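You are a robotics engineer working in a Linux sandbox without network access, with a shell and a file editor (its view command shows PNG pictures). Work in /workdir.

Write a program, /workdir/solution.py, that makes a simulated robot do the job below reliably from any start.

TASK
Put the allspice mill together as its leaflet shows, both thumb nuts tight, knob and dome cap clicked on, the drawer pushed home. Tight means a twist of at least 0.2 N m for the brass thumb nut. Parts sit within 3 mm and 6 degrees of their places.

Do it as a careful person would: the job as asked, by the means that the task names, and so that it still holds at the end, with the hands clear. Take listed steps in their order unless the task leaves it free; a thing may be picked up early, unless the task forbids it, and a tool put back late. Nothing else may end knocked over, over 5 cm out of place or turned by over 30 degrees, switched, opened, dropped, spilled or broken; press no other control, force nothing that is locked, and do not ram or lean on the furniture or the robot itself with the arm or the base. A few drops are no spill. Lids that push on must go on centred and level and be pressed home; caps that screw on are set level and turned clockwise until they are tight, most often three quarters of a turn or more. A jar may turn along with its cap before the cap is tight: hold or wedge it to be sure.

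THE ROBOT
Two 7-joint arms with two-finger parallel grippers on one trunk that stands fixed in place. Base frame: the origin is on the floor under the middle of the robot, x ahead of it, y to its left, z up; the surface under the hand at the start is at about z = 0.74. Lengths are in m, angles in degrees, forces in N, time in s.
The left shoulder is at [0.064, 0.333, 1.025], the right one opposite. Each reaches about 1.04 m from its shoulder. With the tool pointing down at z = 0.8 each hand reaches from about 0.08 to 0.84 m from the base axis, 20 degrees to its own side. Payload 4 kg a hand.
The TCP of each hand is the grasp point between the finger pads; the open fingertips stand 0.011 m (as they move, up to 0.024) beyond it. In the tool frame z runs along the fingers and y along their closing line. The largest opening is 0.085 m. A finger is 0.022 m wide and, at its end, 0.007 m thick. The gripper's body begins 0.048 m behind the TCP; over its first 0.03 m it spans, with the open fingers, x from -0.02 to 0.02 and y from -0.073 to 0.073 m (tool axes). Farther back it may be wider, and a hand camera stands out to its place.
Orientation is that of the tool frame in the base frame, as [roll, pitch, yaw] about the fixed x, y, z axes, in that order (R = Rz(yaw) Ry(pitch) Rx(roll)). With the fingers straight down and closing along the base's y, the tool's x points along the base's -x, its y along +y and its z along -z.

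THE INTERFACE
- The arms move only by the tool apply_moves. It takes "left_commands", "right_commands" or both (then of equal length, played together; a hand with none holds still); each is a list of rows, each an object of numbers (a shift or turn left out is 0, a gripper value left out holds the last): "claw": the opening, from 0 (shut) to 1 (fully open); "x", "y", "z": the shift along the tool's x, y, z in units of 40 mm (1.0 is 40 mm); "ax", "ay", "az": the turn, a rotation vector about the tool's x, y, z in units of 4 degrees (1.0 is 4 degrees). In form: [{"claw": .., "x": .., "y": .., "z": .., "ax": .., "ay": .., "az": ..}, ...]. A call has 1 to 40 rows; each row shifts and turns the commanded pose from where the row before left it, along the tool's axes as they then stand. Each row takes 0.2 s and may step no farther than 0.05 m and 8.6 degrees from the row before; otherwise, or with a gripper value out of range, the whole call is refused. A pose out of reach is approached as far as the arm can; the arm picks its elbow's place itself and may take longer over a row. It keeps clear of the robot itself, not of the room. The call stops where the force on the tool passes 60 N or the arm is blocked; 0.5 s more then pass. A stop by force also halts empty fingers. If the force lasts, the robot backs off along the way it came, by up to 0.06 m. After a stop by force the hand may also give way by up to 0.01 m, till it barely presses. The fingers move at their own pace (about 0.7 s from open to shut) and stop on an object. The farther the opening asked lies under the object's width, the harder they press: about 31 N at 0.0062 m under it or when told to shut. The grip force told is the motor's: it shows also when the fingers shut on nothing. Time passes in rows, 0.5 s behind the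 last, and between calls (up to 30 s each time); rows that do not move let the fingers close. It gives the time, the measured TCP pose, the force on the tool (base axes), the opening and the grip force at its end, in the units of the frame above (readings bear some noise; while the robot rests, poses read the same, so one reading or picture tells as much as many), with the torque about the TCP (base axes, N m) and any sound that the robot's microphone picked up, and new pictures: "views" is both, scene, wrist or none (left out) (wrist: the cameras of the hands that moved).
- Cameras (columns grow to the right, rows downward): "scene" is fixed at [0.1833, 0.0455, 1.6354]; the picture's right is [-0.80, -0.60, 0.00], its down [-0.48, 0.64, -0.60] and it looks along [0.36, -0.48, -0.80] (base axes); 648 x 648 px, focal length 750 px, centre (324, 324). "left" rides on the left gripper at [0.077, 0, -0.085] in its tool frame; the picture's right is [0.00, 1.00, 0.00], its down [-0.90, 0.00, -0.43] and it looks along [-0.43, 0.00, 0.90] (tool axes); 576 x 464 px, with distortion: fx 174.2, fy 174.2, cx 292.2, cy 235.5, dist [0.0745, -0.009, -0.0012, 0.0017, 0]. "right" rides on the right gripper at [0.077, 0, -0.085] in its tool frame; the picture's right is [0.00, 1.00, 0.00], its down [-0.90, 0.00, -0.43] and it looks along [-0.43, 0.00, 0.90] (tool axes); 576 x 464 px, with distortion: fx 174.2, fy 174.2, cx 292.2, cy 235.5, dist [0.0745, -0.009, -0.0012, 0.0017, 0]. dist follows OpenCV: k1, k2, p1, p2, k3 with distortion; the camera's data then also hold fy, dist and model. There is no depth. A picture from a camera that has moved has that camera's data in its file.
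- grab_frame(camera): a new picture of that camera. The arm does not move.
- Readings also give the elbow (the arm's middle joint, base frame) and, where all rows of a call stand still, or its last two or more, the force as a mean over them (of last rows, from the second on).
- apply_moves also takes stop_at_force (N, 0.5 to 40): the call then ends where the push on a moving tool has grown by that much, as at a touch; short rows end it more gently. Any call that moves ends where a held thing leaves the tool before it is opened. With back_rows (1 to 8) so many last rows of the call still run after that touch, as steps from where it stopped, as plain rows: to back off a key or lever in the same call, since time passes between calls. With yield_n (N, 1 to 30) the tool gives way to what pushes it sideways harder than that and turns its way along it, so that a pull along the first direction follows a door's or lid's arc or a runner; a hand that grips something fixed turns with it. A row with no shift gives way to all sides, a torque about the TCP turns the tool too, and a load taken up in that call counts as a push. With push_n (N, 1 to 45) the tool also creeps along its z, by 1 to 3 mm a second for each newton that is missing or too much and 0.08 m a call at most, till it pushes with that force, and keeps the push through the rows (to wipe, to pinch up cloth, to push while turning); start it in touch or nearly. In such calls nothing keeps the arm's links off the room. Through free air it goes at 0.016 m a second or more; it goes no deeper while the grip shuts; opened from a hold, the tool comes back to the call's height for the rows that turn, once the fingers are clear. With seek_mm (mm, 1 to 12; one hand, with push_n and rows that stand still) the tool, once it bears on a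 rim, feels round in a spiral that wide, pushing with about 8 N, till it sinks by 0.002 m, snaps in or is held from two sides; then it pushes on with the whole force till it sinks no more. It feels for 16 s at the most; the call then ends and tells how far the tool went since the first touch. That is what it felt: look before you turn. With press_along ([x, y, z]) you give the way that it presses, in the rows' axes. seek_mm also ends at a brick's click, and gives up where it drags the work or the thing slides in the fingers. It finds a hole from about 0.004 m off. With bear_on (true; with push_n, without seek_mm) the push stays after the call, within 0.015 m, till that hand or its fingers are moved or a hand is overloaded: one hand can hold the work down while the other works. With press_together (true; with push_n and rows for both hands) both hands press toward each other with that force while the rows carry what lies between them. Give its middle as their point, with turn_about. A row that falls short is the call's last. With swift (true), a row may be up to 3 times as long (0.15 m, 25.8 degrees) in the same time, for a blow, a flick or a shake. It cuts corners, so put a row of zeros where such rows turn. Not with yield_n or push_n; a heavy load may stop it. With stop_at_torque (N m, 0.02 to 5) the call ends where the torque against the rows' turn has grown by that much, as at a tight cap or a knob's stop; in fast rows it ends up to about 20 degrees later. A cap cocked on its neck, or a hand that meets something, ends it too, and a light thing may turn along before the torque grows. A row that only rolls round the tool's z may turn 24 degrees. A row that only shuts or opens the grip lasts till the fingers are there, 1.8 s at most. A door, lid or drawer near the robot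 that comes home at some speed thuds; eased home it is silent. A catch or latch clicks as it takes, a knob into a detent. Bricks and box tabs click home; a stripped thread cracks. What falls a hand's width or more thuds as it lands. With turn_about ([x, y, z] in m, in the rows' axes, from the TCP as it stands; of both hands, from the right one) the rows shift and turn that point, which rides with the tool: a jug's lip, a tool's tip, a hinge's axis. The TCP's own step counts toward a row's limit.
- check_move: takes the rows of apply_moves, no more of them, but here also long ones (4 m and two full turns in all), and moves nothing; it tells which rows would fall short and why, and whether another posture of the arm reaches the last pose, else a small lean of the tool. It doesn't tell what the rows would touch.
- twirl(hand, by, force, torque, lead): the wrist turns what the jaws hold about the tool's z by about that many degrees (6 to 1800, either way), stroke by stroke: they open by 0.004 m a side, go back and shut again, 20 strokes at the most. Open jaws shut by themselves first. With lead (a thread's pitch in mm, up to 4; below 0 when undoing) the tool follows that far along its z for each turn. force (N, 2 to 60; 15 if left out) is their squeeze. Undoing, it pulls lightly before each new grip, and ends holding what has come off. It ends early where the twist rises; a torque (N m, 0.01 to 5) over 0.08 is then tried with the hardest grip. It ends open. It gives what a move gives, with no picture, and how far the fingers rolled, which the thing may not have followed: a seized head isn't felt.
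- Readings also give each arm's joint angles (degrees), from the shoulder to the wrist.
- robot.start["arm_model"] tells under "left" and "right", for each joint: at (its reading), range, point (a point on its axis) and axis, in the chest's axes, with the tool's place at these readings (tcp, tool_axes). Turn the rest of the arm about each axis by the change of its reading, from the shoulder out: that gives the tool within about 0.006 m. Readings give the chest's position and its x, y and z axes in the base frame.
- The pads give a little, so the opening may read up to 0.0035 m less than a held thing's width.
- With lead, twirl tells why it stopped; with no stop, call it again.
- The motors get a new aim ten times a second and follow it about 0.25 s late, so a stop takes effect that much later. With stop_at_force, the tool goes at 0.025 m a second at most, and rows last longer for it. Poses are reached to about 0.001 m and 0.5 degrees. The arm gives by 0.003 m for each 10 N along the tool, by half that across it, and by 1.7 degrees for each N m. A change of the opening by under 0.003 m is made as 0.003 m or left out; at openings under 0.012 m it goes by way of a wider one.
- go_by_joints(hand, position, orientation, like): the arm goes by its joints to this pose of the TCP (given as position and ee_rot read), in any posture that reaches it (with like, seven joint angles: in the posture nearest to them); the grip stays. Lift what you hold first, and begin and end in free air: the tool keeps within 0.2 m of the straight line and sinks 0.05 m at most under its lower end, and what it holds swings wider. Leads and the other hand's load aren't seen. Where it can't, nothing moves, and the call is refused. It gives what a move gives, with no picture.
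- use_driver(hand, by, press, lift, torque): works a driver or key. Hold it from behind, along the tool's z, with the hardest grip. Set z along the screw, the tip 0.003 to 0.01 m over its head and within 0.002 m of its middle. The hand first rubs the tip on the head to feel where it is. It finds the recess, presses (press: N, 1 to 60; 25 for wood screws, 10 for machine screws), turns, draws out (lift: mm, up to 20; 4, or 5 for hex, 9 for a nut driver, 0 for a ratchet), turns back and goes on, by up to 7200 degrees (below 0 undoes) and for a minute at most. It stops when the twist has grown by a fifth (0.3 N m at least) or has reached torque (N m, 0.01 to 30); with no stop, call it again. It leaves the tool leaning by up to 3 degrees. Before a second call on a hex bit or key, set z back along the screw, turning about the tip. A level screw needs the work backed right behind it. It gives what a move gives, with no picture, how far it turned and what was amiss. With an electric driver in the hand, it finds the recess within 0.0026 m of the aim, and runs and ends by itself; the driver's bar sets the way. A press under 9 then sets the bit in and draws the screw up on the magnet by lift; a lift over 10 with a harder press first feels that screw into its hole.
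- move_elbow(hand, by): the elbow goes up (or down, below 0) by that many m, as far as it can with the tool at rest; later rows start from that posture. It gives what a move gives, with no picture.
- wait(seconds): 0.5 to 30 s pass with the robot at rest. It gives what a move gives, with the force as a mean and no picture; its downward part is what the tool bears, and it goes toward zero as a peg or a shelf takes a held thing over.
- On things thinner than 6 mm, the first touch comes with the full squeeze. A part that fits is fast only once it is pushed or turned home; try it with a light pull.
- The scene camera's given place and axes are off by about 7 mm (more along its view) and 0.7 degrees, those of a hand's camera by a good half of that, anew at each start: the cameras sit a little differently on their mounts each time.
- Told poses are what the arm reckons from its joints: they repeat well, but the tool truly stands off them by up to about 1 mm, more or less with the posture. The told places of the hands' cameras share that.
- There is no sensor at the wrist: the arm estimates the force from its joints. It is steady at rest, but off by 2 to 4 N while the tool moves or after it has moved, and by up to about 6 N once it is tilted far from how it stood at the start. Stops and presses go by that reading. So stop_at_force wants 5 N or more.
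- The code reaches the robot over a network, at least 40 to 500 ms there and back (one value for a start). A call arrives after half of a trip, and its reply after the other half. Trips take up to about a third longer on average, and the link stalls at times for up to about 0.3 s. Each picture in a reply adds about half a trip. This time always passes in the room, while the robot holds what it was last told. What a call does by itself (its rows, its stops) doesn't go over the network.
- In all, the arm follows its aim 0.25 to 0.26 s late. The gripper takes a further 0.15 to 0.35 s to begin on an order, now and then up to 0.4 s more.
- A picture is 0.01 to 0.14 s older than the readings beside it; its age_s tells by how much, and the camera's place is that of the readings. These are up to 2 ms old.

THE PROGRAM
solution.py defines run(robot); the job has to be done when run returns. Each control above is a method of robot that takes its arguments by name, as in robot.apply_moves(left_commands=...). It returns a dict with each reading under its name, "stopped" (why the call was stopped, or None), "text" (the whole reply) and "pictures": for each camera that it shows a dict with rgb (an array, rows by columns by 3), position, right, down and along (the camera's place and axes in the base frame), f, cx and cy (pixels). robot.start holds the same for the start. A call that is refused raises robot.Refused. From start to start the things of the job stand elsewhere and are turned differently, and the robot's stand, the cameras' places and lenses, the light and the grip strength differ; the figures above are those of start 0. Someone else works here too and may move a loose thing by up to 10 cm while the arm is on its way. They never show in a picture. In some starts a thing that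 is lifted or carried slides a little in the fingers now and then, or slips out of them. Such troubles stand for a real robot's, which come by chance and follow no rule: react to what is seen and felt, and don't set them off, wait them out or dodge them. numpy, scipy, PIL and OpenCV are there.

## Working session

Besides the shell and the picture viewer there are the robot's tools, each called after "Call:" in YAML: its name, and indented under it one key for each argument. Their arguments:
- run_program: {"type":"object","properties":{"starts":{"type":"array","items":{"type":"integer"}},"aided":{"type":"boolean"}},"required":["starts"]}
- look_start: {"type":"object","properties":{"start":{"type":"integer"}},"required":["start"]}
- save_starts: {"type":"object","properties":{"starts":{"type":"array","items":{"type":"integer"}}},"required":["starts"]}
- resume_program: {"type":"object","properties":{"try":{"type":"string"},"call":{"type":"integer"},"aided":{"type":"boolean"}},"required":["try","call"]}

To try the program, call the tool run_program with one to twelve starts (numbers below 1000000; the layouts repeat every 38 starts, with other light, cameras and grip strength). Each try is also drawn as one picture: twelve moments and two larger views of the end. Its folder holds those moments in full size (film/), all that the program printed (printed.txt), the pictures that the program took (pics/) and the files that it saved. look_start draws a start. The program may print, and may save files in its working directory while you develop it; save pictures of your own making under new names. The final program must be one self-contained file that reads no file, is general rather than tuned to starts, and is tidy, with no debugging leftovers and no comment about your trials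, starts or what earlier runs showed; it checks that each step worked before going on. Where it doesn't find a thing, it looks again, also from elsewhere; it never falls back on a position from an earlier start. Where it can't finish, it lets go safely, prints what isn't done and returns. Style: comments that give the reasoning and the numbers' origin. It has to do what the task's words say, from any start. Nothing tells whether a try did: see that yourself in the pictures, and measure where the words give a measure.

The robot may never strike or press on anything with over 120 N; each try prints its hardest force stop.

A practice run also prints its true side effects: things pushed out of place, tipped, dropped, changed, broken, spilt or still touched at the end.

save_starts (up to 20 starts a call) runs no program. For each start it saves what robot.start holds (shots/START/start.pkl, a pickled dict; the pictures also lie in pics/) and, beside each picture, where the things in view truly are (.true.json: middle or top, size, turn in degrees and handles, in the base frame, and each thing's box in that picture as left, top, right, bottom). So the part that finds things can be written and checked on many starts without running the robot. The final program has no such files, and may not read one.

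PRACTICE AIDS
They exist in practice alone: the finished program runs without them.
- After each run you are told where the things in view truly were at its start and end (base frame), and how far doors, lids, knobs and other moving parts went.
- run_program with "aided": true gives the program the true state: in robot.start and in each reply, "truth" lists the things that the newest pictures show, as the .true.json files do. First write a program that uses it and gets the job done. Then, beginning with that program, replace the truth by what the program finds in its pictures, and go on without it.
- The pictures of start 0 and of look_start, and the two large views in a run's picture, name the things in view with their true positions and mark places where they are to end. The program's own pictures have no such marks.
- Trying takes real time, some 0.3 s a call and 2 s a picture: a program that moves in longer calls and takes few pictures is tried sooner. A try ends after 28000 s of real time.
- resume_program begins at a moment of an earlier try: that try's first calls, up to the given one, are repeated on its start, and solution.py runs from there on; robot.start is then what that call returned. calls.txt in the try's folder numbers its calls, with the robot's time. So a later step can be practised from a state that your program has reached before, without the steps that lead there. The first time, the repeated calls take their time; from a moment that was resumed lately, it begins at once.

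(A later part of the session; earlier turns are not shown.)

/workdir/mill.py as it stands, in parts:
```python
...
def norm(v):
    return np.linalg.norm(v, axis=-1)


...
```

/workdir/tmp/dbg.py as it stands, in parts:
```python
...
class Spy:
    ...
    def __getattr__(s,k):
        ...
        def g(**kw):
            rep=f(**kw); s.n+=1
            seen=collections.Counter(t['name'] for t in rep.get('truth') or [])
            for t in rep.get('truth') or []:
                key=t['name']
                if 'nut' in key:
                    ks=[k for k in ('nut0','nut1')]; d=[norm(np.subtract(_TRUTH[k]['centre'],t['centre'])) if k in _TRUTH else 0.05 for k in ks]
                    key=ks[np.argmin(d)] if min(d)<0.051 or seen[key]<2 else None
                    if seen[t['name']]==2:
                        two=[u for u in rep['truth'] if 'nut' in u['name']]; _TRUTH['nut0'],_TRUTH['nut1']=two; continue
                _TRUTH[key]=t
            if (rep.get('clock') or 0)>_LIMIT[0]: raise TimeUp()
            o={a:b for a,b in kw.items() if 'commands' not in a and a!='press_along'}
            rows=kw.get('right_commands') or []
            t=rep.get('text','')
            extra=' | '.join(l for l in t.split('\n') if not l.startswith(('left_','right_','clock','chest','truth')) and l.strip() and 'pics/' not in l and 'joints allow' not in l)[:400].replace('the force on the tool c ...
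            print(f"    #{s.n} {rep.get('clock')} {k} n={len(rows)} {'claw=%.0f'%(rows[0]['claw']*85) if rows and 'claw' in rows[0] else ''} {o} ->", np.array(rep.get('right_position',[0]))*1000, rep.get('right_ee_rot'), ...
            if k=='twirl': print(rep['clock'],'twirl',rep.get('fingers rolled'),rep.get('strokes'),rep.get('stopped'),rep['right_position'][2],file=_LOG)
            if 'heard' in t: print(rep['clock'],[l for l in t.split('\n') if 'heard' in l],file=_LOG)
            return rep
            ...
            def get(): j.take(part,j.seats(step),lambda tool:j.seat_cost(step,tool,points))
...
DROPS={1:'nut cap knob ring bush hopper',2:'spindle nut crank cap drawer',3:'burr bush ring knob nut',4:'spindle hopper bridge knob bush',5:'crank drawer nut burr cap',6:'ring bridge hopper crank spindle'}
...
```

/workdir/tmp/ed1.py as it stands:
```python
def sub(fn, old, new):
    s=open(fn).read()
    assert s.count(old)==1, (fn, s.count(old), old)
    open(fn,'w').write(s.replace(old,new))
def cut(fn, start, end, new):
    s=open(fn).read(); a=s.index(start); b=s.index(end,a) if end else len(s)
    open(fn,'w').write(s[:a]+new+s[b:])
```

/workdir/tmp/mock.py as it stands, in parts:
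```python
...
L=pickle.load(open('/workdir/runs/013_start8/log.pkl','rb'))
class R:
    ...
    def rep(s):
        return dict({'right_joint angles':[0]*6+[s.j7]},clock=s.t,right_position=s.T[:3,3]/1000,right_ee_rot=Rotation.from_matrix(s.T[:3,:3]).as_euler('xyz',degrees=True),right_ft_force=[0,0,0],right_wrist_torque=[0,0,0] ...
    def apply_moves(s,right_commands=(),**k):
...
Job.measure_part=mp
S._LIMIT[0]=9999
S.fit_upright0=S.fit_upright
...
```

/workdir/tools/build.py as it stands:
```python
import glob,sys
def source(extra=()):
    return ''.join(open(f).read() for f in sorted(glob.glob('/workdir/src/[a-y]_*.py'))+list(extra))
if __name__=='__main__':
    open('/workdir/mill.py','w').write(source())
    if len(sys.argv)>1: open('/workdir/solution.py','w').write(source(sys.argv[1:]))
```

Call:
run_program:
  starts: [56,60,62,63,76,84,1,2,3,4,5,6]
  aided: true

```text
start 56: the program ran to its end; ended at 3 s after 1 calls; force stops 0; side effects: none; picture: runs/022_start56/film.png
truly, at the start (base frame, m): walnut mill box middle [0.624, -0.414, 0.806], turned 122.0 degrees; ring burr middle [0.398, -0.447, 0.75], turned -136.0 degrees; burr spindle middle [0.715, -0.25, 0.804], turned -90.0 degrees; copper hopper middle [0.789, -0.1, 0.763], turned 20.0 degrees; iron bridge middle [0.66, -0.215, 0.767], turned -90.0 degrees; brass bush middle [0.607, -0.139, 0.75], turned -175.0 degrees; red grind ring middle [0.616, -0.55, 0.747], turned -53.0 degrees; steel crank middle [0.495, -0.757, 0.749], turned -169.0 degrees; catch drawer middle [0.452, -0.306, 0.76], turned 124.0 degrees; brass thumb nut middle [0.677, -0.658, 0.747], turned -79.0 degrees; brass thumb nut middle [0.762, -0.715, 0.747], turned -74.0 degrees; black dome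 cap middle [0.67, -0.56, 0.749], turned -109.0 degrees; walnut crank knob middle [0.463, -0.486, 0.754], turned -26.0 degrees; header sign middle [0.701, -0.035, 0.83], turned -90.0 degrees; rack upright middle [0.627, -0.063, 0.782], turned -90.0 degrees; rack upright middle [0.627, -0.007, 0.782], turned -90.0 degrees
truly, at the end (base frame, m): walnut mill box middle [0.624, -0.414, 0.806], turned 122.0 degrees; ring burr middle [0.398, -0.447, 0.75], turned -136.0 degrees; burr spindle middle [0.715, -0.25, 0.804], turned -90.0 degrees; copper hopper middle [0.789, -0.1, 0.763], turned 20.0 degrees; iron bridge middle [0.66, -0.215, 0.767], turned -90.0 degrees; brass bush middle [0.607, -0.139, 0.75], turned -175.0 degrees; red grind ring middle [0.616, -0.55, 0.747], turned -53.0 degrees; steel crank middle [0.495, -0.757, 0.749], turned -169.0 degrees; catch drawer middle [0.452, -0.306, 0.76], turned 124.0 degrees; brass thumb nut middle [0.677, -0.658, 0.747], turned -79.0 degrees; brass thumb nut middle [0.762, -0.715, 0.747], turned -74.0 degrees; black dome cap middle [0.67, -0.56, 0.749], turned -109.0 degrees; walnut crank knob middle [0.463, -0.486, 0.754], turned -26.0 degrees; lemongrass stalk middle [0.497, 0.349, 0.787], turned -90.0 degrees; top rail middle [0.497, 0.175, 0.746], turned -88.0 degrees; filling stand middle [0.587, 0.38, 0.749], turned -90.0 degrees
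t' in u['name']]; _TRUTH['nut0'],_TRUTH['nut1']=two; continue
                                                         ^^^^^^^^^^^^^^^^^^^^^^^^^^^^^
ValueError: too many values to unpack (expected 2)

start 60: the program ran to its end; ended at 3 s after 1 calls; force stops 0; side effects: none; picture: runs/022_start60/film.png
truly, at the start (base frame, m): walnut mill box middle [0.709, -0.316, 0.806], turned 93.0 degrees; ring burr middle [0.616, -0.536, 0.75], turned -12.0 degrees; burr spindle middle [0.804, -0.162, 0.804], turned -88.0 degrees; copper hopper middle [0.664, -0.125, 0.763], turned -70.0 degrees; iron bridge middle [0.748, -0.128, 0.767], turned -88.0 degrees; brass bush middle [0.522, -0.105, 0.75], turned 88.0 degrees; red grind ring middle [0.772, -0.484, 0.747], turned 174.0 degrees; steel crank middle [0.501, -0.392, 0.749], turned -178.0 degrees; catch drawer middle [0.52, -0.298, 0.76], turned -69.0 degrees; brass thumb nut middle [0.538, -0.592, 0.747], turned -87.0 degrees; brass thumb nut middle [0.703, -0.558, 0.747], turned 18.0 degrees; black dome cap middle [0.583, -0.412, 0.749], turned -178.0 degrees; walnut crank knob middle [0.657, -0.46, 0.754], turned 71.0 degrees; cork stopper middle [0.582, 0.001, 0.752], turned -90.0 degrees; cork stopper middle [0.582, 0.063, 0.752], turned -90.0 degrees; price sign middle [0.66, 0.065, 0.763], turned -90.0 degrees
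truly, at the end (base frame, m): walnut mill box middle [0.709, -0.316, 0.806], turned 93.0 degrees; ring burr middle [0.616, -0.536, 0.75], turned -12.0 degrees; burr spindle middle [0.804, -0.162, 0.804], turned -88.0 degrees; copper hopper middle [0.664, -0.125, 0.763], turned -70.0 degrees; iron bridge middle [0.748, -0.128, 0.767], turned -88.0 degrees; brass bush middle [0.522, -0.105, 0.75], turned 88.0 degrees; red grind ring middle [0.772, -0.484, 0.747], turned 174.0 degrees; steel crank middle [0.501, -0.392, 0.749], turned -178.0 degrees; catch drawer middle [0.52, -0.298, 0.76], turned -69.0 degrees; brass thumb nut middle [0.538, -0.592, 0.747], turned -87.0 degrees; brass thumb nut middle [0.703, -0.558, 0.747], turned 18.0 degrees; black dome cap middle [0.583, -0.412, 0.749], turned -178.0 degrees; walnut crank knob middle [0.657, -0.46, 0.754], turned 71.0 degrees; square column middle [0.212, -0.677, 0.78], turned -180.0 degrees; red grinder crank middle [0.191, -0.575, 0.754], turned 90.0 degrees; lemongrass stalk middle [0.597, 0.449, 0.787], turned -90.0 degrees
t' in u['name']]; _TRUTH['nut0'],_TRUTH['nut1']=two; continue
                                                         ^^^^^^^^^^^^^^^^^^^^^^^^^^^^^
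ValueError: too many values to unpack (expected 2)

start 62: the program ran to its end; ended at 3 s after 1 calls; force stops 0; side effects: none; picture: runs/022_start62/film.png
truly, at the start (base frame, m): walnut mill box middle [0.436, -0.237, 0.806], turned 38.0 degrees; ring burr middle [0.596, -0.555, 0.75], turned -4.0 degrees; burr spindle middle [0.765, -0.25, 0.804], turned -90.0 degrees; copper hopper middle [0.637, -0.141, 0.763], turned 178.0 degrees; iron bridge middle [0.71, -0.215, 0.767], turned -90.0 degrees; brass bush middle [0.922, -0.168, 0.75], turned 86.0 degrees; red grind ring middle [0.408, -0.453, 0.747], turned -98.0 degrees; steel crank middle [0.616, -0.651, 0.749], turned 90.0 degrees; catch drawer middle [0.562, -0.465, 0.76], turned 76.0 degrees; brass thumb nut middle [0.798, -0.702, 0.747], turned -102.0 degrees; brass thumb nut middle [0.67, -0.431, 0.747], turned -152.0 degrees; black dome cap middle [0.664, -0.558, 0.749], turned -103.0 degrees; walnut crank knob middle [0.755, -0.518, 0.754], turned -165.0 degrees; price sign middle [0.61, -0.035, 0.763], turned -90.0 degrees; rack upright middle [0.677, -0.007, 0.782], turned -90.0 degrees; header sign middle [0.751, -0.035, 0.83], turned -90.0 degrees
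truly, at the end (base frame, m): walnut mill box middle [0.436, -0.237, 0.806], turned 38.0 degrees; ring burr middle [0.596, -0.555, 0.75], turned -4.0 degrees; burr spindle middle [0.765, -0.25, 0.804], turned -90.0 degrees; copper hopper middle [0.637, -0.141, 0.763], turned 178.0 degrees; iron bridge middle [0.71, -0.215, 0.767], turned -90.0 degrees; brass bush middle [0.922, -0.168, 0.75], turned 86.0 degrees; red grind ring middle [0.408, -0.453, 0.747], turned -98.0 degrees; steel crank middle [0.616, -0.651, 0.749], turned 90.0 degrees; catch drawer middle [0.562, -0.465, 0.76], turned 76.0 degrees; brass thumb nut middle [0.798, -0.702, 0.747], turned -102.0 degrees; brass thumb nut middle [0.67, -0.431, 0.747], turned -152.0 degrees; black dome cap middle [0.664, -0.558, 0.749], turned -103.0 degrees; walnut crank knob middle [0.755, -0.518, 0.754], turned -165.0 degrees; red grinder crank middle [0.141, -0.675, 0.754], turned 90.0 degrees; lemongrass stalk middle [0.547, 0.349, 0.787], turned -90.0 degrees; square column middle [0.162, -0.777, 0.78], turned -180.0 degrees
t' in u['name']]; _TRUTH['nut0'],_TRUTH['nut1']=two; continue
                                                         ^^^^^^^^^^^^^^^^^^^^^^^^^^^^^
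ValueError: too many values to unpack (expected 2)

start 63: the program ran to its end; ended at 4 s after 1 calls; force stops 0; side effects: none; picture: runs/022_start63/film.png
truly, at the start (base frame, m): walnut mill box middle [0.711, -0.454, 0.806], turned -3.0 degrees; ring burr middle [0.678, -0.743, 0.75], turned -170.0 degrees; burr spindle middle [0.757, -0.263, 0.804], turned -95.0 degrees; copper hopper middle [0.489, -0.238, 0.763], turned 160.0 degrees; iron bridge middle [0.706, -0.223, 0.767], turned -95.0 degrees; brass bush middle [0.441, -0.419, 0.75], turned 151.0 degrees; red grind ring middle [0.554, -0.483, 0.747], turned 108.0 degrees; steel crank middle [0.636, -0.254, 0.749], turned 109.0 degrees; catch drawer middle [0.57, -0.374, 0.76], turned -171.0 degrees; brass thumb nut middle [0.438, -0.496, 0.747], turned -36.0 degrees; brass thumb nut middle [0.659, -0.607, 0.747], turned 175.0 degrees; black dome cap middle [0.529, -0.579, 0.749], turned 44.0 degrees; walnut crank knob middle [0.725, -0.613, 0.754], turned -135.0 degrees; price sign middle [0.61, -0.035, 0.763], turned -90.0 degrees; cork stopper middle [0.532, -0.099, 0.752], turned -90.0 degrees; cork stopper middle [0.532, -0.037, 0.752], turned -90.0 degrees
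truly, at the end (base frame, m): walnut mill box middle [0.711, -0.454, 0.806], turned -3.0 degrees; ring burr middle [0.678, -0.743, 0.75], turned -170.0 degrees; burr spindle middle [0.757, -0.263, 0.804], turned -95.0 degrees; copper hopper middle [0.489, -0.238, 0.763], turned 160.0 degrees; iron bridge middle [0.706, -0.223, 0.767], turned -95.0 degrees; brass bush middle [0.441, -0.419, 0.75], turned 151.0 degrees; red grind ring middle [0.554, -0.483, 0.747], turned 108.0 degrees; steel crank middle [0.636, -0.254, 0.749], turned 109.0 degrees; catch drawer middle [0.57, -0.374, 0.76], turned -171.0 degrees; brass thumb nut middle [0.438, -0.496, 0.747], turned -36.0 degrees; brass thumb nut middle [0.659, -0.607, 0.747], turned 175.0 degrees; black dome cap middle [0.529, -0.579, 0.749], turned 44.0 degrees; walnut crank knob middle [0.725, -0.613, 0.754], turned -135.0 degrees; lemongrass stalk middle [0.547, 0.349, 0.787], turned -90.0 degrees; top rail middle [0.547, 0.175, 0.746], turned -88.0 degrees
t' in u['name']]; _TRUTH['nut0'],_TRUTH['nut1']=two; continue
                                                         ^^^^^^^^^^^^^^^^^^^^^^^^^^^^^
ValueError: too many values to unpack (expected 2)

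start 76: the program ran to its end; ended at 2 s after 1 calls; force stops 0; side effects: none; picture: runs/022_start76/film.png
truly, at the start (base frame, m): walnut mill box middle [0.654, -0.371, 0.806], turned -92.0 degrees; ring burr middle [0.647, -0.549, 0.75], turned -131.0 degrees; burr spindle middle [0.704, -0.183, 0.804], turned -88.0 degrees; copper hopper middle [0.568, -0.224, 0.763], turned 1.0 degrees; iron bridge middle [0.648, -0.15, 0.767], turned -88.0 degrees; brass bush middle [0.508, -0.202, 0.75], turned 115.0 degrees; red grind ring middle [0.604, -0.712, 0.747], turned -42.0 degrees; steel crank middle [0.441, -0.294, 0.749], turned 4.0 degrees; catch drawer middle [0.427, -0.486, 0.76], turned 149.0 degrees; brass thumb nut middle [0.5, -0.386, 0.747], turned 72.0 degrees; brass thumb nut middle [0.733, -0.678, 0.747], turned -152.0 degrees; black dome cap middle [0.724, -0.476, 0.749], turned 9.0 degrees; walnut crank knob middle [0.508, -0.511, 0.754], turned 3.0 degrees; cork stopper middle [0.482, -0.049, 0.752], turned -90.0 degrees; cork stopper middle [0.482, 0.013, 0.752], turned -90.0 degrees; cork stopper middle [0.482, 0.075, 0.752], turned -90.0 degrees
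truly, at the end (base frame, m): walnut mill box middle [0.654, -0.371, 0.806], turned -92.0 degrees; ring burr middle [0.647, -0.549, 0.75], turned -131.0 degrees; burr spindle middle [0.704, -0.183, 0.804], turned -88.0 degrees; copper hopper middle [0.568, -0.224, 0.763], turned 1.0 degrees; iron bridge middle [0.648, -0.15, 0.767], turned -88.0 degrees; brass bush middle [0.508, -0.202, 0.75], turned 115.0 degrees; red grind ring middle [0.604, -0.712, 0.747], turned -42.0 degrees; steel crank middle [0.441, -0.294, 0.749], turned 4.0 degrees; catch drawer middle [0.427, -0.486, 0.76], turned 149.0 degrees; brass thumb nut middle [0.5, -0.386, 0.747], turned 72.0 degrees; brass thumb nut middle [0.733, -0.678, 0.747], turned -152.0 degrees; black dome cap middle [0.724, -0.476, 0.749], turned 9.0 degrees; walnut crank knob middle [0.508, -0.511, 0.754], turned 3.0 degrees; lemongrass stalk middle [0.497, 0.399, 0.787], turned -90.0 degrees; top rail middle [0.497, 0.225, 0.746], turned -88.0 degrees
t' in u['name']]; _TRUTH['nut0'],_TRUTH['nut1']=two; continue
                                                         ^^^^^^^^^^^^^^^^^^^^^^^^^^^^^
ValueError: too many values to unpack (expected 2)

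start 84: the program ran to its end; ended at 3 s after 1 calls; force stops 0; side effects: none; picture: runs/022_start84/film.png
truly, at the start (base frame, m): walnut mill box middle [0.656, -0.444, 0.806], turned 82.0 degrees; ring burr middle [0.435, -0.669, 0.75], turned 60.0 degrees; burr spindle middle [0.712, -0.304, 0.804], turned -90.0 degrees; copper hopper middle [0.554, -0.226, 0.763], turned 151.0 degrees; iron bridge middle [0.657, -0.269, 0.767], turned -90.0 degrees; brass bush middle [0.483, -0.289, 0.75], turned 168.0 degrees; red grind ring middle [0.426, -0.765, 0.747], turned 12.0 degrees; steel crank middle [0.67, -0.639, 0.749], turned -159.0 degrees; catch drawer middle [0.371, -0.415, 0.76], turned 38.0 degrees; brass thumb nut middle [0.482, -0.481, 0.747], turned -135.0 degrees; brass thumb nut middle [0.569, -0.578, 0.747], turned -179.0 degrees; black dome cap middle [0.487, -0.549, 0.749], turned -83.0 degrees; walnut crank knob middle [0.653, -0.788, 0.754], turned 171.0 degrees; cork stopper middle [0.482, -0.087, 0.752], turned -90.0 degrees; cork stopper middle [0.482, -0.025, 0.752], turned -90.0 degrees; price sign middle [0.56, -0.085, 0.763], turned -90.0 degrees
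truly, at the end (base frame, m): walnut mill box middle [0.656, -0.444, 0.806], turned 82.0 degrees; ring burr middle [0.435, -0.669, 0.75], turned 60.0 degrees; burr spindle middle [0.712, -0.304, 0.804], turned -90.0 degrees; copper hopper middle [0.554, -0.226, 0.763], turned 151.0 degrees; iron bridge middle [0.657, -0.269, 0.767], turned -90.0 degrees; brass bush middle [0.483, -0.289, 0.75], turned 168.0 degrees; red grind ring middle [0.426, -0.765, 0.747], turned 12.0 degrees; steel crank middle [0.67, -0.639, 0.749], turned -159.0 degrees; catch drawer middle [0.371, -0.415, 0.76], turned 38.0 degrees; brass thumb nut middle [0.482, -0.481, 0.747], turned -135.0 degrees; brass thumb nut middle [0.569, -0.578, 0.747], turned -179.0 degrees; black dome cap middle [0.487, -0.549, 0.749], turned -83.0 degrees; walnut crank knob middle [0.653, -0.788, 0.754], turned 171.0 degrees; lemongrass stalk middle [0.497, 0.299, 0.787], turned -90.0 degrees; top rail middle [0.497, 0.125, 0.746], turned -88.0 degrees; filling stand middle [0.587, 0.33, 0.749], turned -90.0 degrees
t' in u['name']]; _TRUTH['nut0'],_TRUTH['nut1']=two; continue
                                                         ^^^^^^^^^^^^^^^^^^^^^^^^^^^^^
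ValueError: too many values to unpack (expected 2)

start 1: the program ran to its end; ended at 4 s after 1 calls; force stops 0; side effects: none; picture: runs/022_start1/film.png
truly, at the start (base frame, m): walnut mill box middle [0.701, -0.356, 0.806], turned -96.0 degrees; ring burr middle [0.553, -0.469, 0.75], turned -75.0 degrees; burr spindle middle [0.731, -0.136, 0.804], turned -98.0 degrees; copper hopper middle [0.481, -0.07, 0.763], turned -60.0 degrees; iron bridge middle [0.681, -0.094, 0.767], turned -98.0 degrees; brass bush middle [0.552, -0.098, 0.75], turned -35.0 degrees; red grind ring middle [0.545, -0.382, 0.747], turned -75.0 degrees; steel crank middle [0.477, -0.24, 0.749], turned -90.0 degrees; catch drawer middle [0.565, -0.189, 0.76], turned -153.0 degrees; brass thumb nut middle [0.675, -0.575, 0.747], turned -147.0 degrees; brass thumb nut middle [0.697, -0.518, 0.747], turned 143.0 degrees; black dome cap middle [0.63, -0.554, 0.749], turned 2.0 degrees; walnut crank knob middle [0.488, -0.441, 0.754], turned 38.0 degrees; cork stopper middle [0.532, 0.001, 0.752], turned -90.0 degrees; cork stopper middle [0.532, 0.063, 0.752], turned -90.0 degrees; cork stopper middle [0.532, 0.125, 0.752], turned -90.0 degrees
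truly, at the end (base frame, m): walnut mill box middle [0.701, -0.356, 0.806], turned -96.0 degrees; ring burr middle [0.553, -0.469, 0.75], turned -75.0 degrees; burr spindle middle [0.731, -0.136, 0.804], turned -98.0 degrees; copper hopper middle [0.481, -0.07, 0.763], turned -60.0 degrees; iron bridge middle [0.681, -0.094, 0.767], turned -98.0 degrees; brass bush middle [0.552, -0.098, 0.75], turned -35.0 degrees; red grind ring middle [0.545, -0.382, 0.747], turned -75.0 degrees; steel crank middle [0.477, -0.24, 0.749], turned -90.0 degrees; catch drawer middle [0.565, -0.189, 0.76], turned -153.0 degrees; brass thumb nut middle [0.675, -0.575, 0.747], turned -147.0 degrees; brass thumb nut middle [0.697, -0.518, 0.747], turned 143.0 degrees; black dome cap middle [0.63, -0.554, 0.749], turned 2.0 degrees; walnut crank knob middle [0.488, -0.441, 0.754], turned 38.0 degrees; cork stopper middle [0.532, 0.001, 0.752], turned -90.0 degrees; cork stopper middle [0.532, 0.063, 0.752], turned -90.0 degrees; cork stopper middle [0.532, 0.125, 0.752], turned -90.0 degrees
t' in u['name']]; _TRUTH['nut0'],_TRUTH['nut1']=two; continue
                                                         ^^^^^^^^^^^^^^^^^^^^^^^^^^^^^
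ValueError: too many values to unpack (expected 2)

start 2: the program ran to its end; ended at 4 s after 1 calls; force stops 0; side effects: none; picture: runs/022_start2/film.png
truly, at the start (base frame, m): walnut mill box middle [0.652, -0.369, 0.806], turned -82.0 degrees; ring burr middle [0.549, -0.578, 0.75], turned 7.0 degrees; burr spindle middle [0.715, -0.2, 0.804], turned -90.0 degrees; copper hopper middle [0.412, -0.267, 0.763], turned -159.0 degrees; iron bridge middle [0.66, -0.165, 0.767], turned -90.0 degrees; brass bush middle [0.601, -0.09, 0.75], turned 34.0 degrees; red grind ring middle [0.404, -0.556, 0.747], turned 167.0 degrees; steel crank middle [0.659, -0.562, 0.749], turned 41.0 degrees; catch drawer middle [0.554, -0.228, 0.76], turned -103.0 degrees; brass thumb nut middle [0.471, -0.472, 0.747], turned 173.0 degrees; brass thumb nut middle [0.53, -0.353, 0.747], turned 172.0 degrees; black dome cap middle [0.595, -0.713, 0.749], turned -154.0 degrees; walnut crank knob middle [0.539, -0.517, 0.754], turned 43.0 degrees; header sign middle [0.701, 0.015, 0.83], turned -90.0 degrees; rack upright middle [0.627, -0.013, 0.782], turned -90.0 degrees; rack upright middle [0.627, 0.043, 0.782], turned -90.0 degrees
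truly, at the end (base frame, m): walnut mill box middle [0.652, -0.369, 0.806], turned -82.0 degrees; ring burr middle [0.549, -0.578, 0.75], turned 7.0 degrees; burr spindle middle [0.715, -0.2, 0.804], turned -90.0 degrees; copper hopper middle [0.412, -0.267, 0.763], turned -159.0 degrees; iron bridge middle [0.66, -0.165, 0.767], turned -90.0 degrees; brass bush middle [0.601, -0.09, 0.75], turned 34.0 degrees; red grind ring middle [0.404, -0.556, 0.747], turned 167.0 degrees; steel crank middle [0.659, -0.562, 0.749], turned 41.0 degrees; catch drawer middle [0.554, -0.228, 0.76], turned -103.0 degrees; brass thumb nut middle [0.471, -0.472, 0.747], turned 173.0 degrees; brass thumb nut middle [0.53, -0.353, 0.747], turned 172.0 degrees; black dome cap middle [0.595, -0.713, 0.749], turned -154.0 degrees; walnut crank knob middle [0.539, -0.517, 0.754], turned 43.0 degrees; cork stopper middle [0.482, -0.049, 0.752], turned -90.0 degrees; cork stopper middle [0.482, 0.013, 0.752], turned -90.0 degrees; price sign middle [0.56, 0.015, 0.763], turned -90.0 degrees
t' in u['name']]; _TRUTH['nut0'],_TRUTH['nut1']=two; continue
                                                         ^^^^^^^^^^^^^^^^^^^^^^^^^^^^^
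ValueError: too many values to unpack (expected 2)

start 3: the program ran to its end; ended at 3 s after 1 calls; force stops 0; side effects: none; picture: runs/022_start3/film.png
truly, at the start (base frame, m): walnut mill box middle [0.567, -0.407, 0.806], turned 116.0 degrees; ring burr middle [0.714, -0.557, 0.75], turned 94.0 degrees; burr spindle middle [0.708, -0.188, 0.804], turned -92.0 degrees; copper hopper middle [0.552, -0.147, 0.763], turned -169.0 degrees; iron bridge middle [0.654, -0.152, 0.767], turned -92.0 degrees; brass bush middle [0.595, -0.27, 0.75], turned 155.0 degrees; red grind ring middle [0.655, -0.64, 0.747], turned 13.0 degrees; steel crank middle [0.448, -0.642, 0.749], turned -26.0 degrees; catch drawer middle [0.515, -0.225, 0.76], turned -90.0 degrees; brass thumb nut middle [0.403, -0.279, 0.747], turned -113.0 degrees; brass thumb nut middle [0.567, -0.6, 0.747], turned -89.0 degrees; black dome cap middle [0.701, -0.403, 0.749], turned 41.0 degrees; walnut crank knob middle [0.438, -0.425, 0.754], turned -61.0 degrees; cork stopper middle [0.482, -0.049, 0.752], turned -90.0 degrees; cork stopper middle [0.482, 0.013, 0.752], turned -90.0 degrees; cork stopper middle [0.482, 0.075, 0.752], turned -90.0 degrees
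truly, at the end (base frame, m): walnut mill box middle [0.567, -0.407, 0.806], turned 116.0 degrees; ring burr middle [0.714, -0.557, 0.75], turned 94.0 degrees; burr spindle middle [0.708, -0.188, 0.804], turned -92.0 degrees; copper hopper middle [0.552, -0.147, 0.763], turned -169.0 degrees; iron bridge middle [0.654, -0.152, 0.767], turned -92.0 degrees; brass bush middle [0.595, -0.27, 0.75], turned 155.0 degrees; red grind ring middle [0.655, -0.64, 0.747], turned 13.0 degrees; steel crank middle [0.448, -0.642, 0.749], turned -26.0 degrees; catch drawer middle [0.515, -0.225, 0.76], turned -90.0 degrees; brass thumb nut middle [0.403, -0.279, 0.747], turned -113.0 degrees; brass thumb nut middle [0.567, -0.6, 0.747], turned -89.0 degrees; black dome cap middle [0.701, -0.403, 0.749], turned 41.0 degrees; walnut crank knob middle [0.438, -0.425, 0.754], turned -61.0 degrees; cork stopper middle [0.482, -0.049, 0.752], turned -90.0 degrees; cork stopper middle [0.482, 0.013, 0.752], turned -90.0 degrees; price sign middle [0.56, 0.015, 0.763], turned -90.0 degrees
t' in u['name']]; _TRUTH['nut0'],_TRUTH['nut1']=two; continue
                                                         ^^^^^^^^^^^^^^^^^^^^^^^^^^^^^
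ValueError: too many values to unpack (expected 2)

start 4: the program ran to its end; ended at 4 s after 1 calls; force stops 0; side effects: none; picture: runs/022_start4/film.png
truly, at the start (base frame, m): walnut mill box middle [0.714, -0.393, 0.806], turned -91.0 degrees; ring burr middle [0.65, -0.62, 0.75], turned -22.0 degrees; burr spindle middle [0.759, -0.241, 0.804], turned -93.0 degrees; copper hopper middle [0.583, -0.174, 0.763], turned -83.0 degrees; iron bridge middle [0.706, -0.203, 0.767], turned -93.0 degrees; brass bush middle [0.601, -0.408, 0.75], turned 27.0 degrees; red grind ring middle [0.473, -0.437, 0.747], turned 20.0 degrees; steel crank middle [0.725, -0.581, 0.749], turned 117.0 degrees; catch drawer middle [0.555, -0.313, 0.76], turned -4.0 degrees; brass thumb nut middle [0.701, -0.7, 0.747], turned 100.0 degrees; brass thumb nut middle [0.6, -0.55, 0.747], turned 1.0 degrees; black dome cap middle [0.555, -0.702, 0.749], turned 136.0 degrees; walnut crank knob middle [0.528, -0.531, 0.754], turned 62.0 degrees; cork stopper middle [0.532, -0.037, 0.752], turned -90.0 degrees; cork stopper middle [0.532, -0.099, 0.752], turned -90.0 degrees; cork stopper middle [0.532, 0.025, 0.752], turned -90.0 degrees
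truly, at the end (base frame, m): walnut mill box middle [0.714, -0.393, 0.806], turned -91.0 degrees; ring burr middle [0.65, -0.62, 0.75], turned -22.0 degrees; burr spindle middle [0.759, -0.241, 0.804], turned -93.0 degrees; copper hopper middle [0.583, -0.174, 0.763], turned -83.0 degrees; iron bridge middle [0.706, -0.203, 0.767], turned -93.0 degrees; brass bush middle [0.601, -0.408, 0.75], turned 27.0 degrees; red grind ring middle [0.473, -0.437, 0.747], turned 20.0 degrees; steel crank middle [0.725, -0.581, 0.749], turned 117.0 degrees; catch drawer middle [0.555, -0.313, 0.76], turned -4.0 degrees; brass thumb nut middle [0.701, -0.7, 0.747], turned 100.0 degrees; brass thumb nut middle [0.6, -0.55, 0.747], turned 1.0 degrees; black dome cap middle [0.555, -0.702, 0.749], turned 136.0 degrees; walnut crank knob middle [0.528, -0.531, 0.754], turned 62.0 degrees; cork stopper middle [0.532, -0.099, 0.752], turned -90.0 degrees; cork stopper middle [0.532, -0.037, 0.752], turned -90.0 degrees; cork stopper middle [0.532, 0.025, 0.752], turned -90.0 degrees
t' in u['name']]; _TRUTH['nut0'],_TRUTH['nut1']=two; continue
                                                         ^^^^^^^^^^^^^^^^^^^^^^^^^^^^^
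ValueError: too many values to unpack (expected 2)

start 5: the program ran to its end; ended at 4 s after 1 calls; force stops 0; side effects: none; picture: runs/022_start5/film.png
truly, at the start (base frame, m): walnut mill box middle [0.696, -0.347, 0.806], turned -91.0 degrees; ring burr middle [0.569, -0.513, 0.75], turned 89.0 degrees; burr spindle middle [0.757, -0.203, 0.804], turned -85.0 degrees; copper hopper middle [0.56, -0.161, 0.763], turned -57.0 degrees; iron bridge middle [0.699, -0.173, 0.767], turned -85.0 degrees; brass bush middle [0.814, -0.048, 0.75], turned 54.0 degrees; red grind ring middle [0.617, -0.661, 0.747], turned 118.0 degrees; steel crank middle [0.568, -0.393, 0.749], turned -56.0 degrees; catch drawer middle [0.415, -0.373, 0.76], turned 17.0 degrees; brass thumb nut middle [0.381, -0.515, 0.747], turned -109.0 degrees; brass thumb nut middle [0.735, -0.646, 0.747], turned 177.0 degrees; black dome cap middle [0.542, -0.313, 0.749], turned -168.0 degrees; walnut crank knob middle [0.737, -0.508, 0.754], turned -61.0 degrees; cork stopper middle [0.532, -0.049, 0.752], turned -90.0 degrees; cork stopper middle [0.532, 0.013, 0.752], turned -90.0 degrees; cork stopper middle [0.532, 0.075, 0.752], turned -90.0 degrees
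truly, at the end (base frame, m): walnut mill box middle [0.696, -0.347, 0.806], turned -91.0 degrees; ring burr middle [0.569, -0.513, 0.75], turned 89.0 degrees; burr spindle middle [0.757, -0.203, 0.804], turned -85.0 degrees; copper hopper middle [0.56, -0.161, 0.763], turned -57.0 degrees; iron bridge middle [0.699, -0.173, 0.767], turned -85.0 degrees; brass bush middle [0.814, -0.048, 0.75], turned 54.0 degrees; red grind ring middle [0.617, -0.661, 0.747], turned 118.0 degrees; steel crank middle [0.568, -0.393, 0.749], turned -56.0 degrees; catch drawer middle [0.415, -0.373, 0.76], turned 17.0 degrees; brass thumb nut middle [0.381, -0.515, 0.747], turned -109.0 degrees; brass thumb nut middle [0.735, -0.646, 0.747], turned 177.0 degrees; black dome cap middle [0.542, -0.313, 0.749], turned -168.0 degrees; walnut crank knob middle [0.737, -0.508, 0.754], turned -61.0 degrees; cork stopper middle [0.532, -0.049, 0.752], turned -90.0 degrees; cork stopper middle [0.532, 0.013, 0.752], turned -90.0 degrees; price sign middle [0.61, 0.015, 0.763], turned -90.0 degrees
t' in u['name']]; _TRUTH['nut0'],_TRUTH['nut1']=two; continue
                                                         ^^^^^^^^^^^^^^^^^^^^^^^^^^^^^
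ValueError: too many values to unpack (expected 2)

start 6: the program ran to its end; ended at 3 s after 1 calls; force stops 0; side effects: none; picture: runs/022_start6/film.png
truly, at the start (base frame, m): walnut mill box middle [0.656, -0.297, 0.806], turned -87.0 degrees; ring burr middle [0.35, -0.459, 0.75], turned -25.0 degrees; burr spindle middle [0.696, -0.158, 0.804], turned -85.0 degrees; copper hopper middle [0.505, -0.196, 0.763], turned -169.0 degrees; iron bridge middle [0.638, -0.127, 0.767], turned -85.0 degrees; brass bush middle [0.625, -0.409, 0.75], turned 126.0 degrees; red grind ring middle [0.577, -0.445, 0.747], turned -93.0 degrees; steel crank middle [0.559, -0.642, 0.749], turned -78.0 degrees; catch drawer middle [0.396, -0.146, 0.76], turned -94.0 degrees; brass thumb nut middle [0.419, -0.32, 0.747], turned -107.0 degrees; brass thumb nut middle [0.554, -0.514, 0.747], turned -162.0 degrees; black dome cap middle [0.493, -0.449, 0.749], turned 45.0 degrees; walnut crank knob middle [0.483, -0.365, 0.754], turned 69.0 degrees; cork stopper middle [0.482, 0.001, 0.752], turned -90.0 degrees; cork stopper middle [0.482, 0.063, 0.752], turned -90.0 degrees; cork stopper middle [0.482, 0.125, 0.752], turned -90.0 degrees
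truly, at the end (base frame, m): walnut mill box middle [0.656, -0.297, 0.806], turned -87.0 degrees; ring burr middle [0.35, -0.459, 0.75], turned -25.0 degrees; burr spindle middle [0.696, -0.158, 0.804], turned -85.0 degrees; copper hopper middle [0.505, -0.196, 0.763], turned -169.0 degrees; iron bridge middle [0.638, -0.127, 0.767], turned -85.0 degrees; brass bush middle [0.625, -0.409, 0.75], turned 126.0 degrees; red grind ring middle [0.577, -0.445, 0.747], turned -93.0 degrees; steel crank middle [0.559, -0.642, 0.749], turned -78.0 degrees; catch drawer middle [0.396, -0.146, 0.76], turned -94.0 degrees; brass thumb nut middle [0.419, -0.32, 0.747], turned -107.0 degrees; brass thumb nut middle [0.554, -0.514, 0.747], turned -162.0 degrees; black dome cap middle [0.493, -0.449, 0.749], turned 45.0 degrees; walnut crank knob middle [0.483, -0.365, 0.754], turned 69.0 degrees; cork stopper middle [0.482, 0.001, 0.752], turned -90.0 degrees; cork stopper middle [0.482, 0.063, 0.752], turned -90.0 degrees; price sign middle [0.56, 0.065, 0.763], turned -90.0 degrees
t' in u['name']]; _TRUTH['nut0'],_TRUTH['nut1']=two; continue
                                                         ^^^^^^^^^^^^^^^^^^^^^^^^^^^^^
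ValueError: too many values to unpack (expected 2)
```

```bash
cd /workdir; export OMP_NUM_THREADS=1 OPENBLAS_NUM_THREADS=1; rm -rf runs/022_start*/pics; python3 - <<'E'
exec(open('/workdir/tmp/ed1.py').read())
cut('tmp/dbg.py',"            seen=collections.Counter","            if (rep.get('clock')","""            nuts=[t for t in rep.get('truth') or [] if t['name']=='brass thumb nut']
            _TRUTH.update({t['name']:t for t in rep.get('truth') or [] if t['name']!='brass thumb nut'})
            if len(nuts)==2: _TRUTH['nut0'],_TRUTH['nut1']=nuts
            if len(nuts)==1: _TRUTH[min(('nut0','nut1'),key=lambda q:norm(np.subtract(_TRUTH[q]['centre'],nuts[0]['centre'])) if q in _TRUTH else 0.02)]=nuts[0]
""")
sub('tmp/mock.py',"stopped=None,text='heard: snap')","stopped=None,text='heard: snap',truth=L[int(s.t)%len(L)][1].get('truth'))")
sub('tmp/mock.py',"S._LIMIT[0]=9999","S._LIMIT[0]=int(sys.argv[1])\nif sys.argv[2:]: S.DROPS[8]=sys.argv[2]")
E
python3 tools/build.py tmp/dbg.py; (timeout 400 python3 tmp/mock.py 700; grep -v '^    #' /tmp/mock/log.txt | cut -c1-150 | grep -E 'TROUBLE|Error|DONE|end|^0 start|^. start' | head -10; timeout 200 python3 tmp/mock.py 260 'nut cap';  grep -v '^    #' /tmp/mock/log.txt | cut -c1-170 | tail -25)
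```

```text
^^^^^^^^^^^^^^^^^^^^^^
  File "/workdir/solution.py", line 2030, in g
    if (rep.get('clock') or 0)>_LIMIT[0]: raise TimeUp()
                                          ^^^^^^^^^^^^^^
solution.TimeUp

maxrss MB 246.765625
0 start 8
662 TROUBLE the drawer didn't stay in its place
    j.prepare(); j.assemble(); P('DONE'); print('DONE',j.hand.reply['clock']); j.withdraw()
    return self.send(rows_through(start, poses), width, **options)
  File "/workdir/solution.py", line 696, in send
698 end cpu 110
ok nut; ok cap; maxrss MB 212.3359375
106 DROP cap from [ 523.78 -526.5   800.19]
107.2000000000005 ['heard: snap']
107 TROUBLE the arm stopped on its way (None)
109.20000000000051 ['heard: snap']
109 hold cap 1 kept [-0.  0.  0.] slid [-0.9 -5.1 -3. ] gain 0.03 w 6.0 yaw 45 tilt 0 TRUE [ 0.1  1.4 53.9] tilt 0 (thought 0) SLID
110.20000000000051 ['heard: snap']
111.60000000000052 ['heard: snap']
113.20000000000053 ['heard: snap']
113 sink cap True calls 3 off (box frame) [-0.1  0.1 -1.6] F [0 0 0]
114.20000000000053 ['heard: snap']
115.40000000000053 ['heard: snap']
116.40000000000053 ['heard: snap']
119.40000000000056 ['heard: snap']
121.20000000000057 ['heard: snap']
122.20000000000057 ['heard: snap']
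123.40000000000057 ['heard: snap']
123 hold cap 1 kept [-0. -0.  0.] slid [-0.9 -5.  -3. ] gain 0.03 w 16.5 yaw 45 tilt 0 TRUE [ 0.8  1.4 54.4] tilt 0 (thought 0) SLID
124.40000000000057 ['heard: snap']
125.80000000000058 ['heard: snap']
127.40000000000059 ['heard: snap']
127 sink cap True calls 3 off (box frame) [-0.   0.  -1.5] F [0 0 0]
128.4000000000006 ['heard: snap']
129.6000000000006 ['heard: snap']
130 RECOVERED cap 33 s
130 end cpu 18
```

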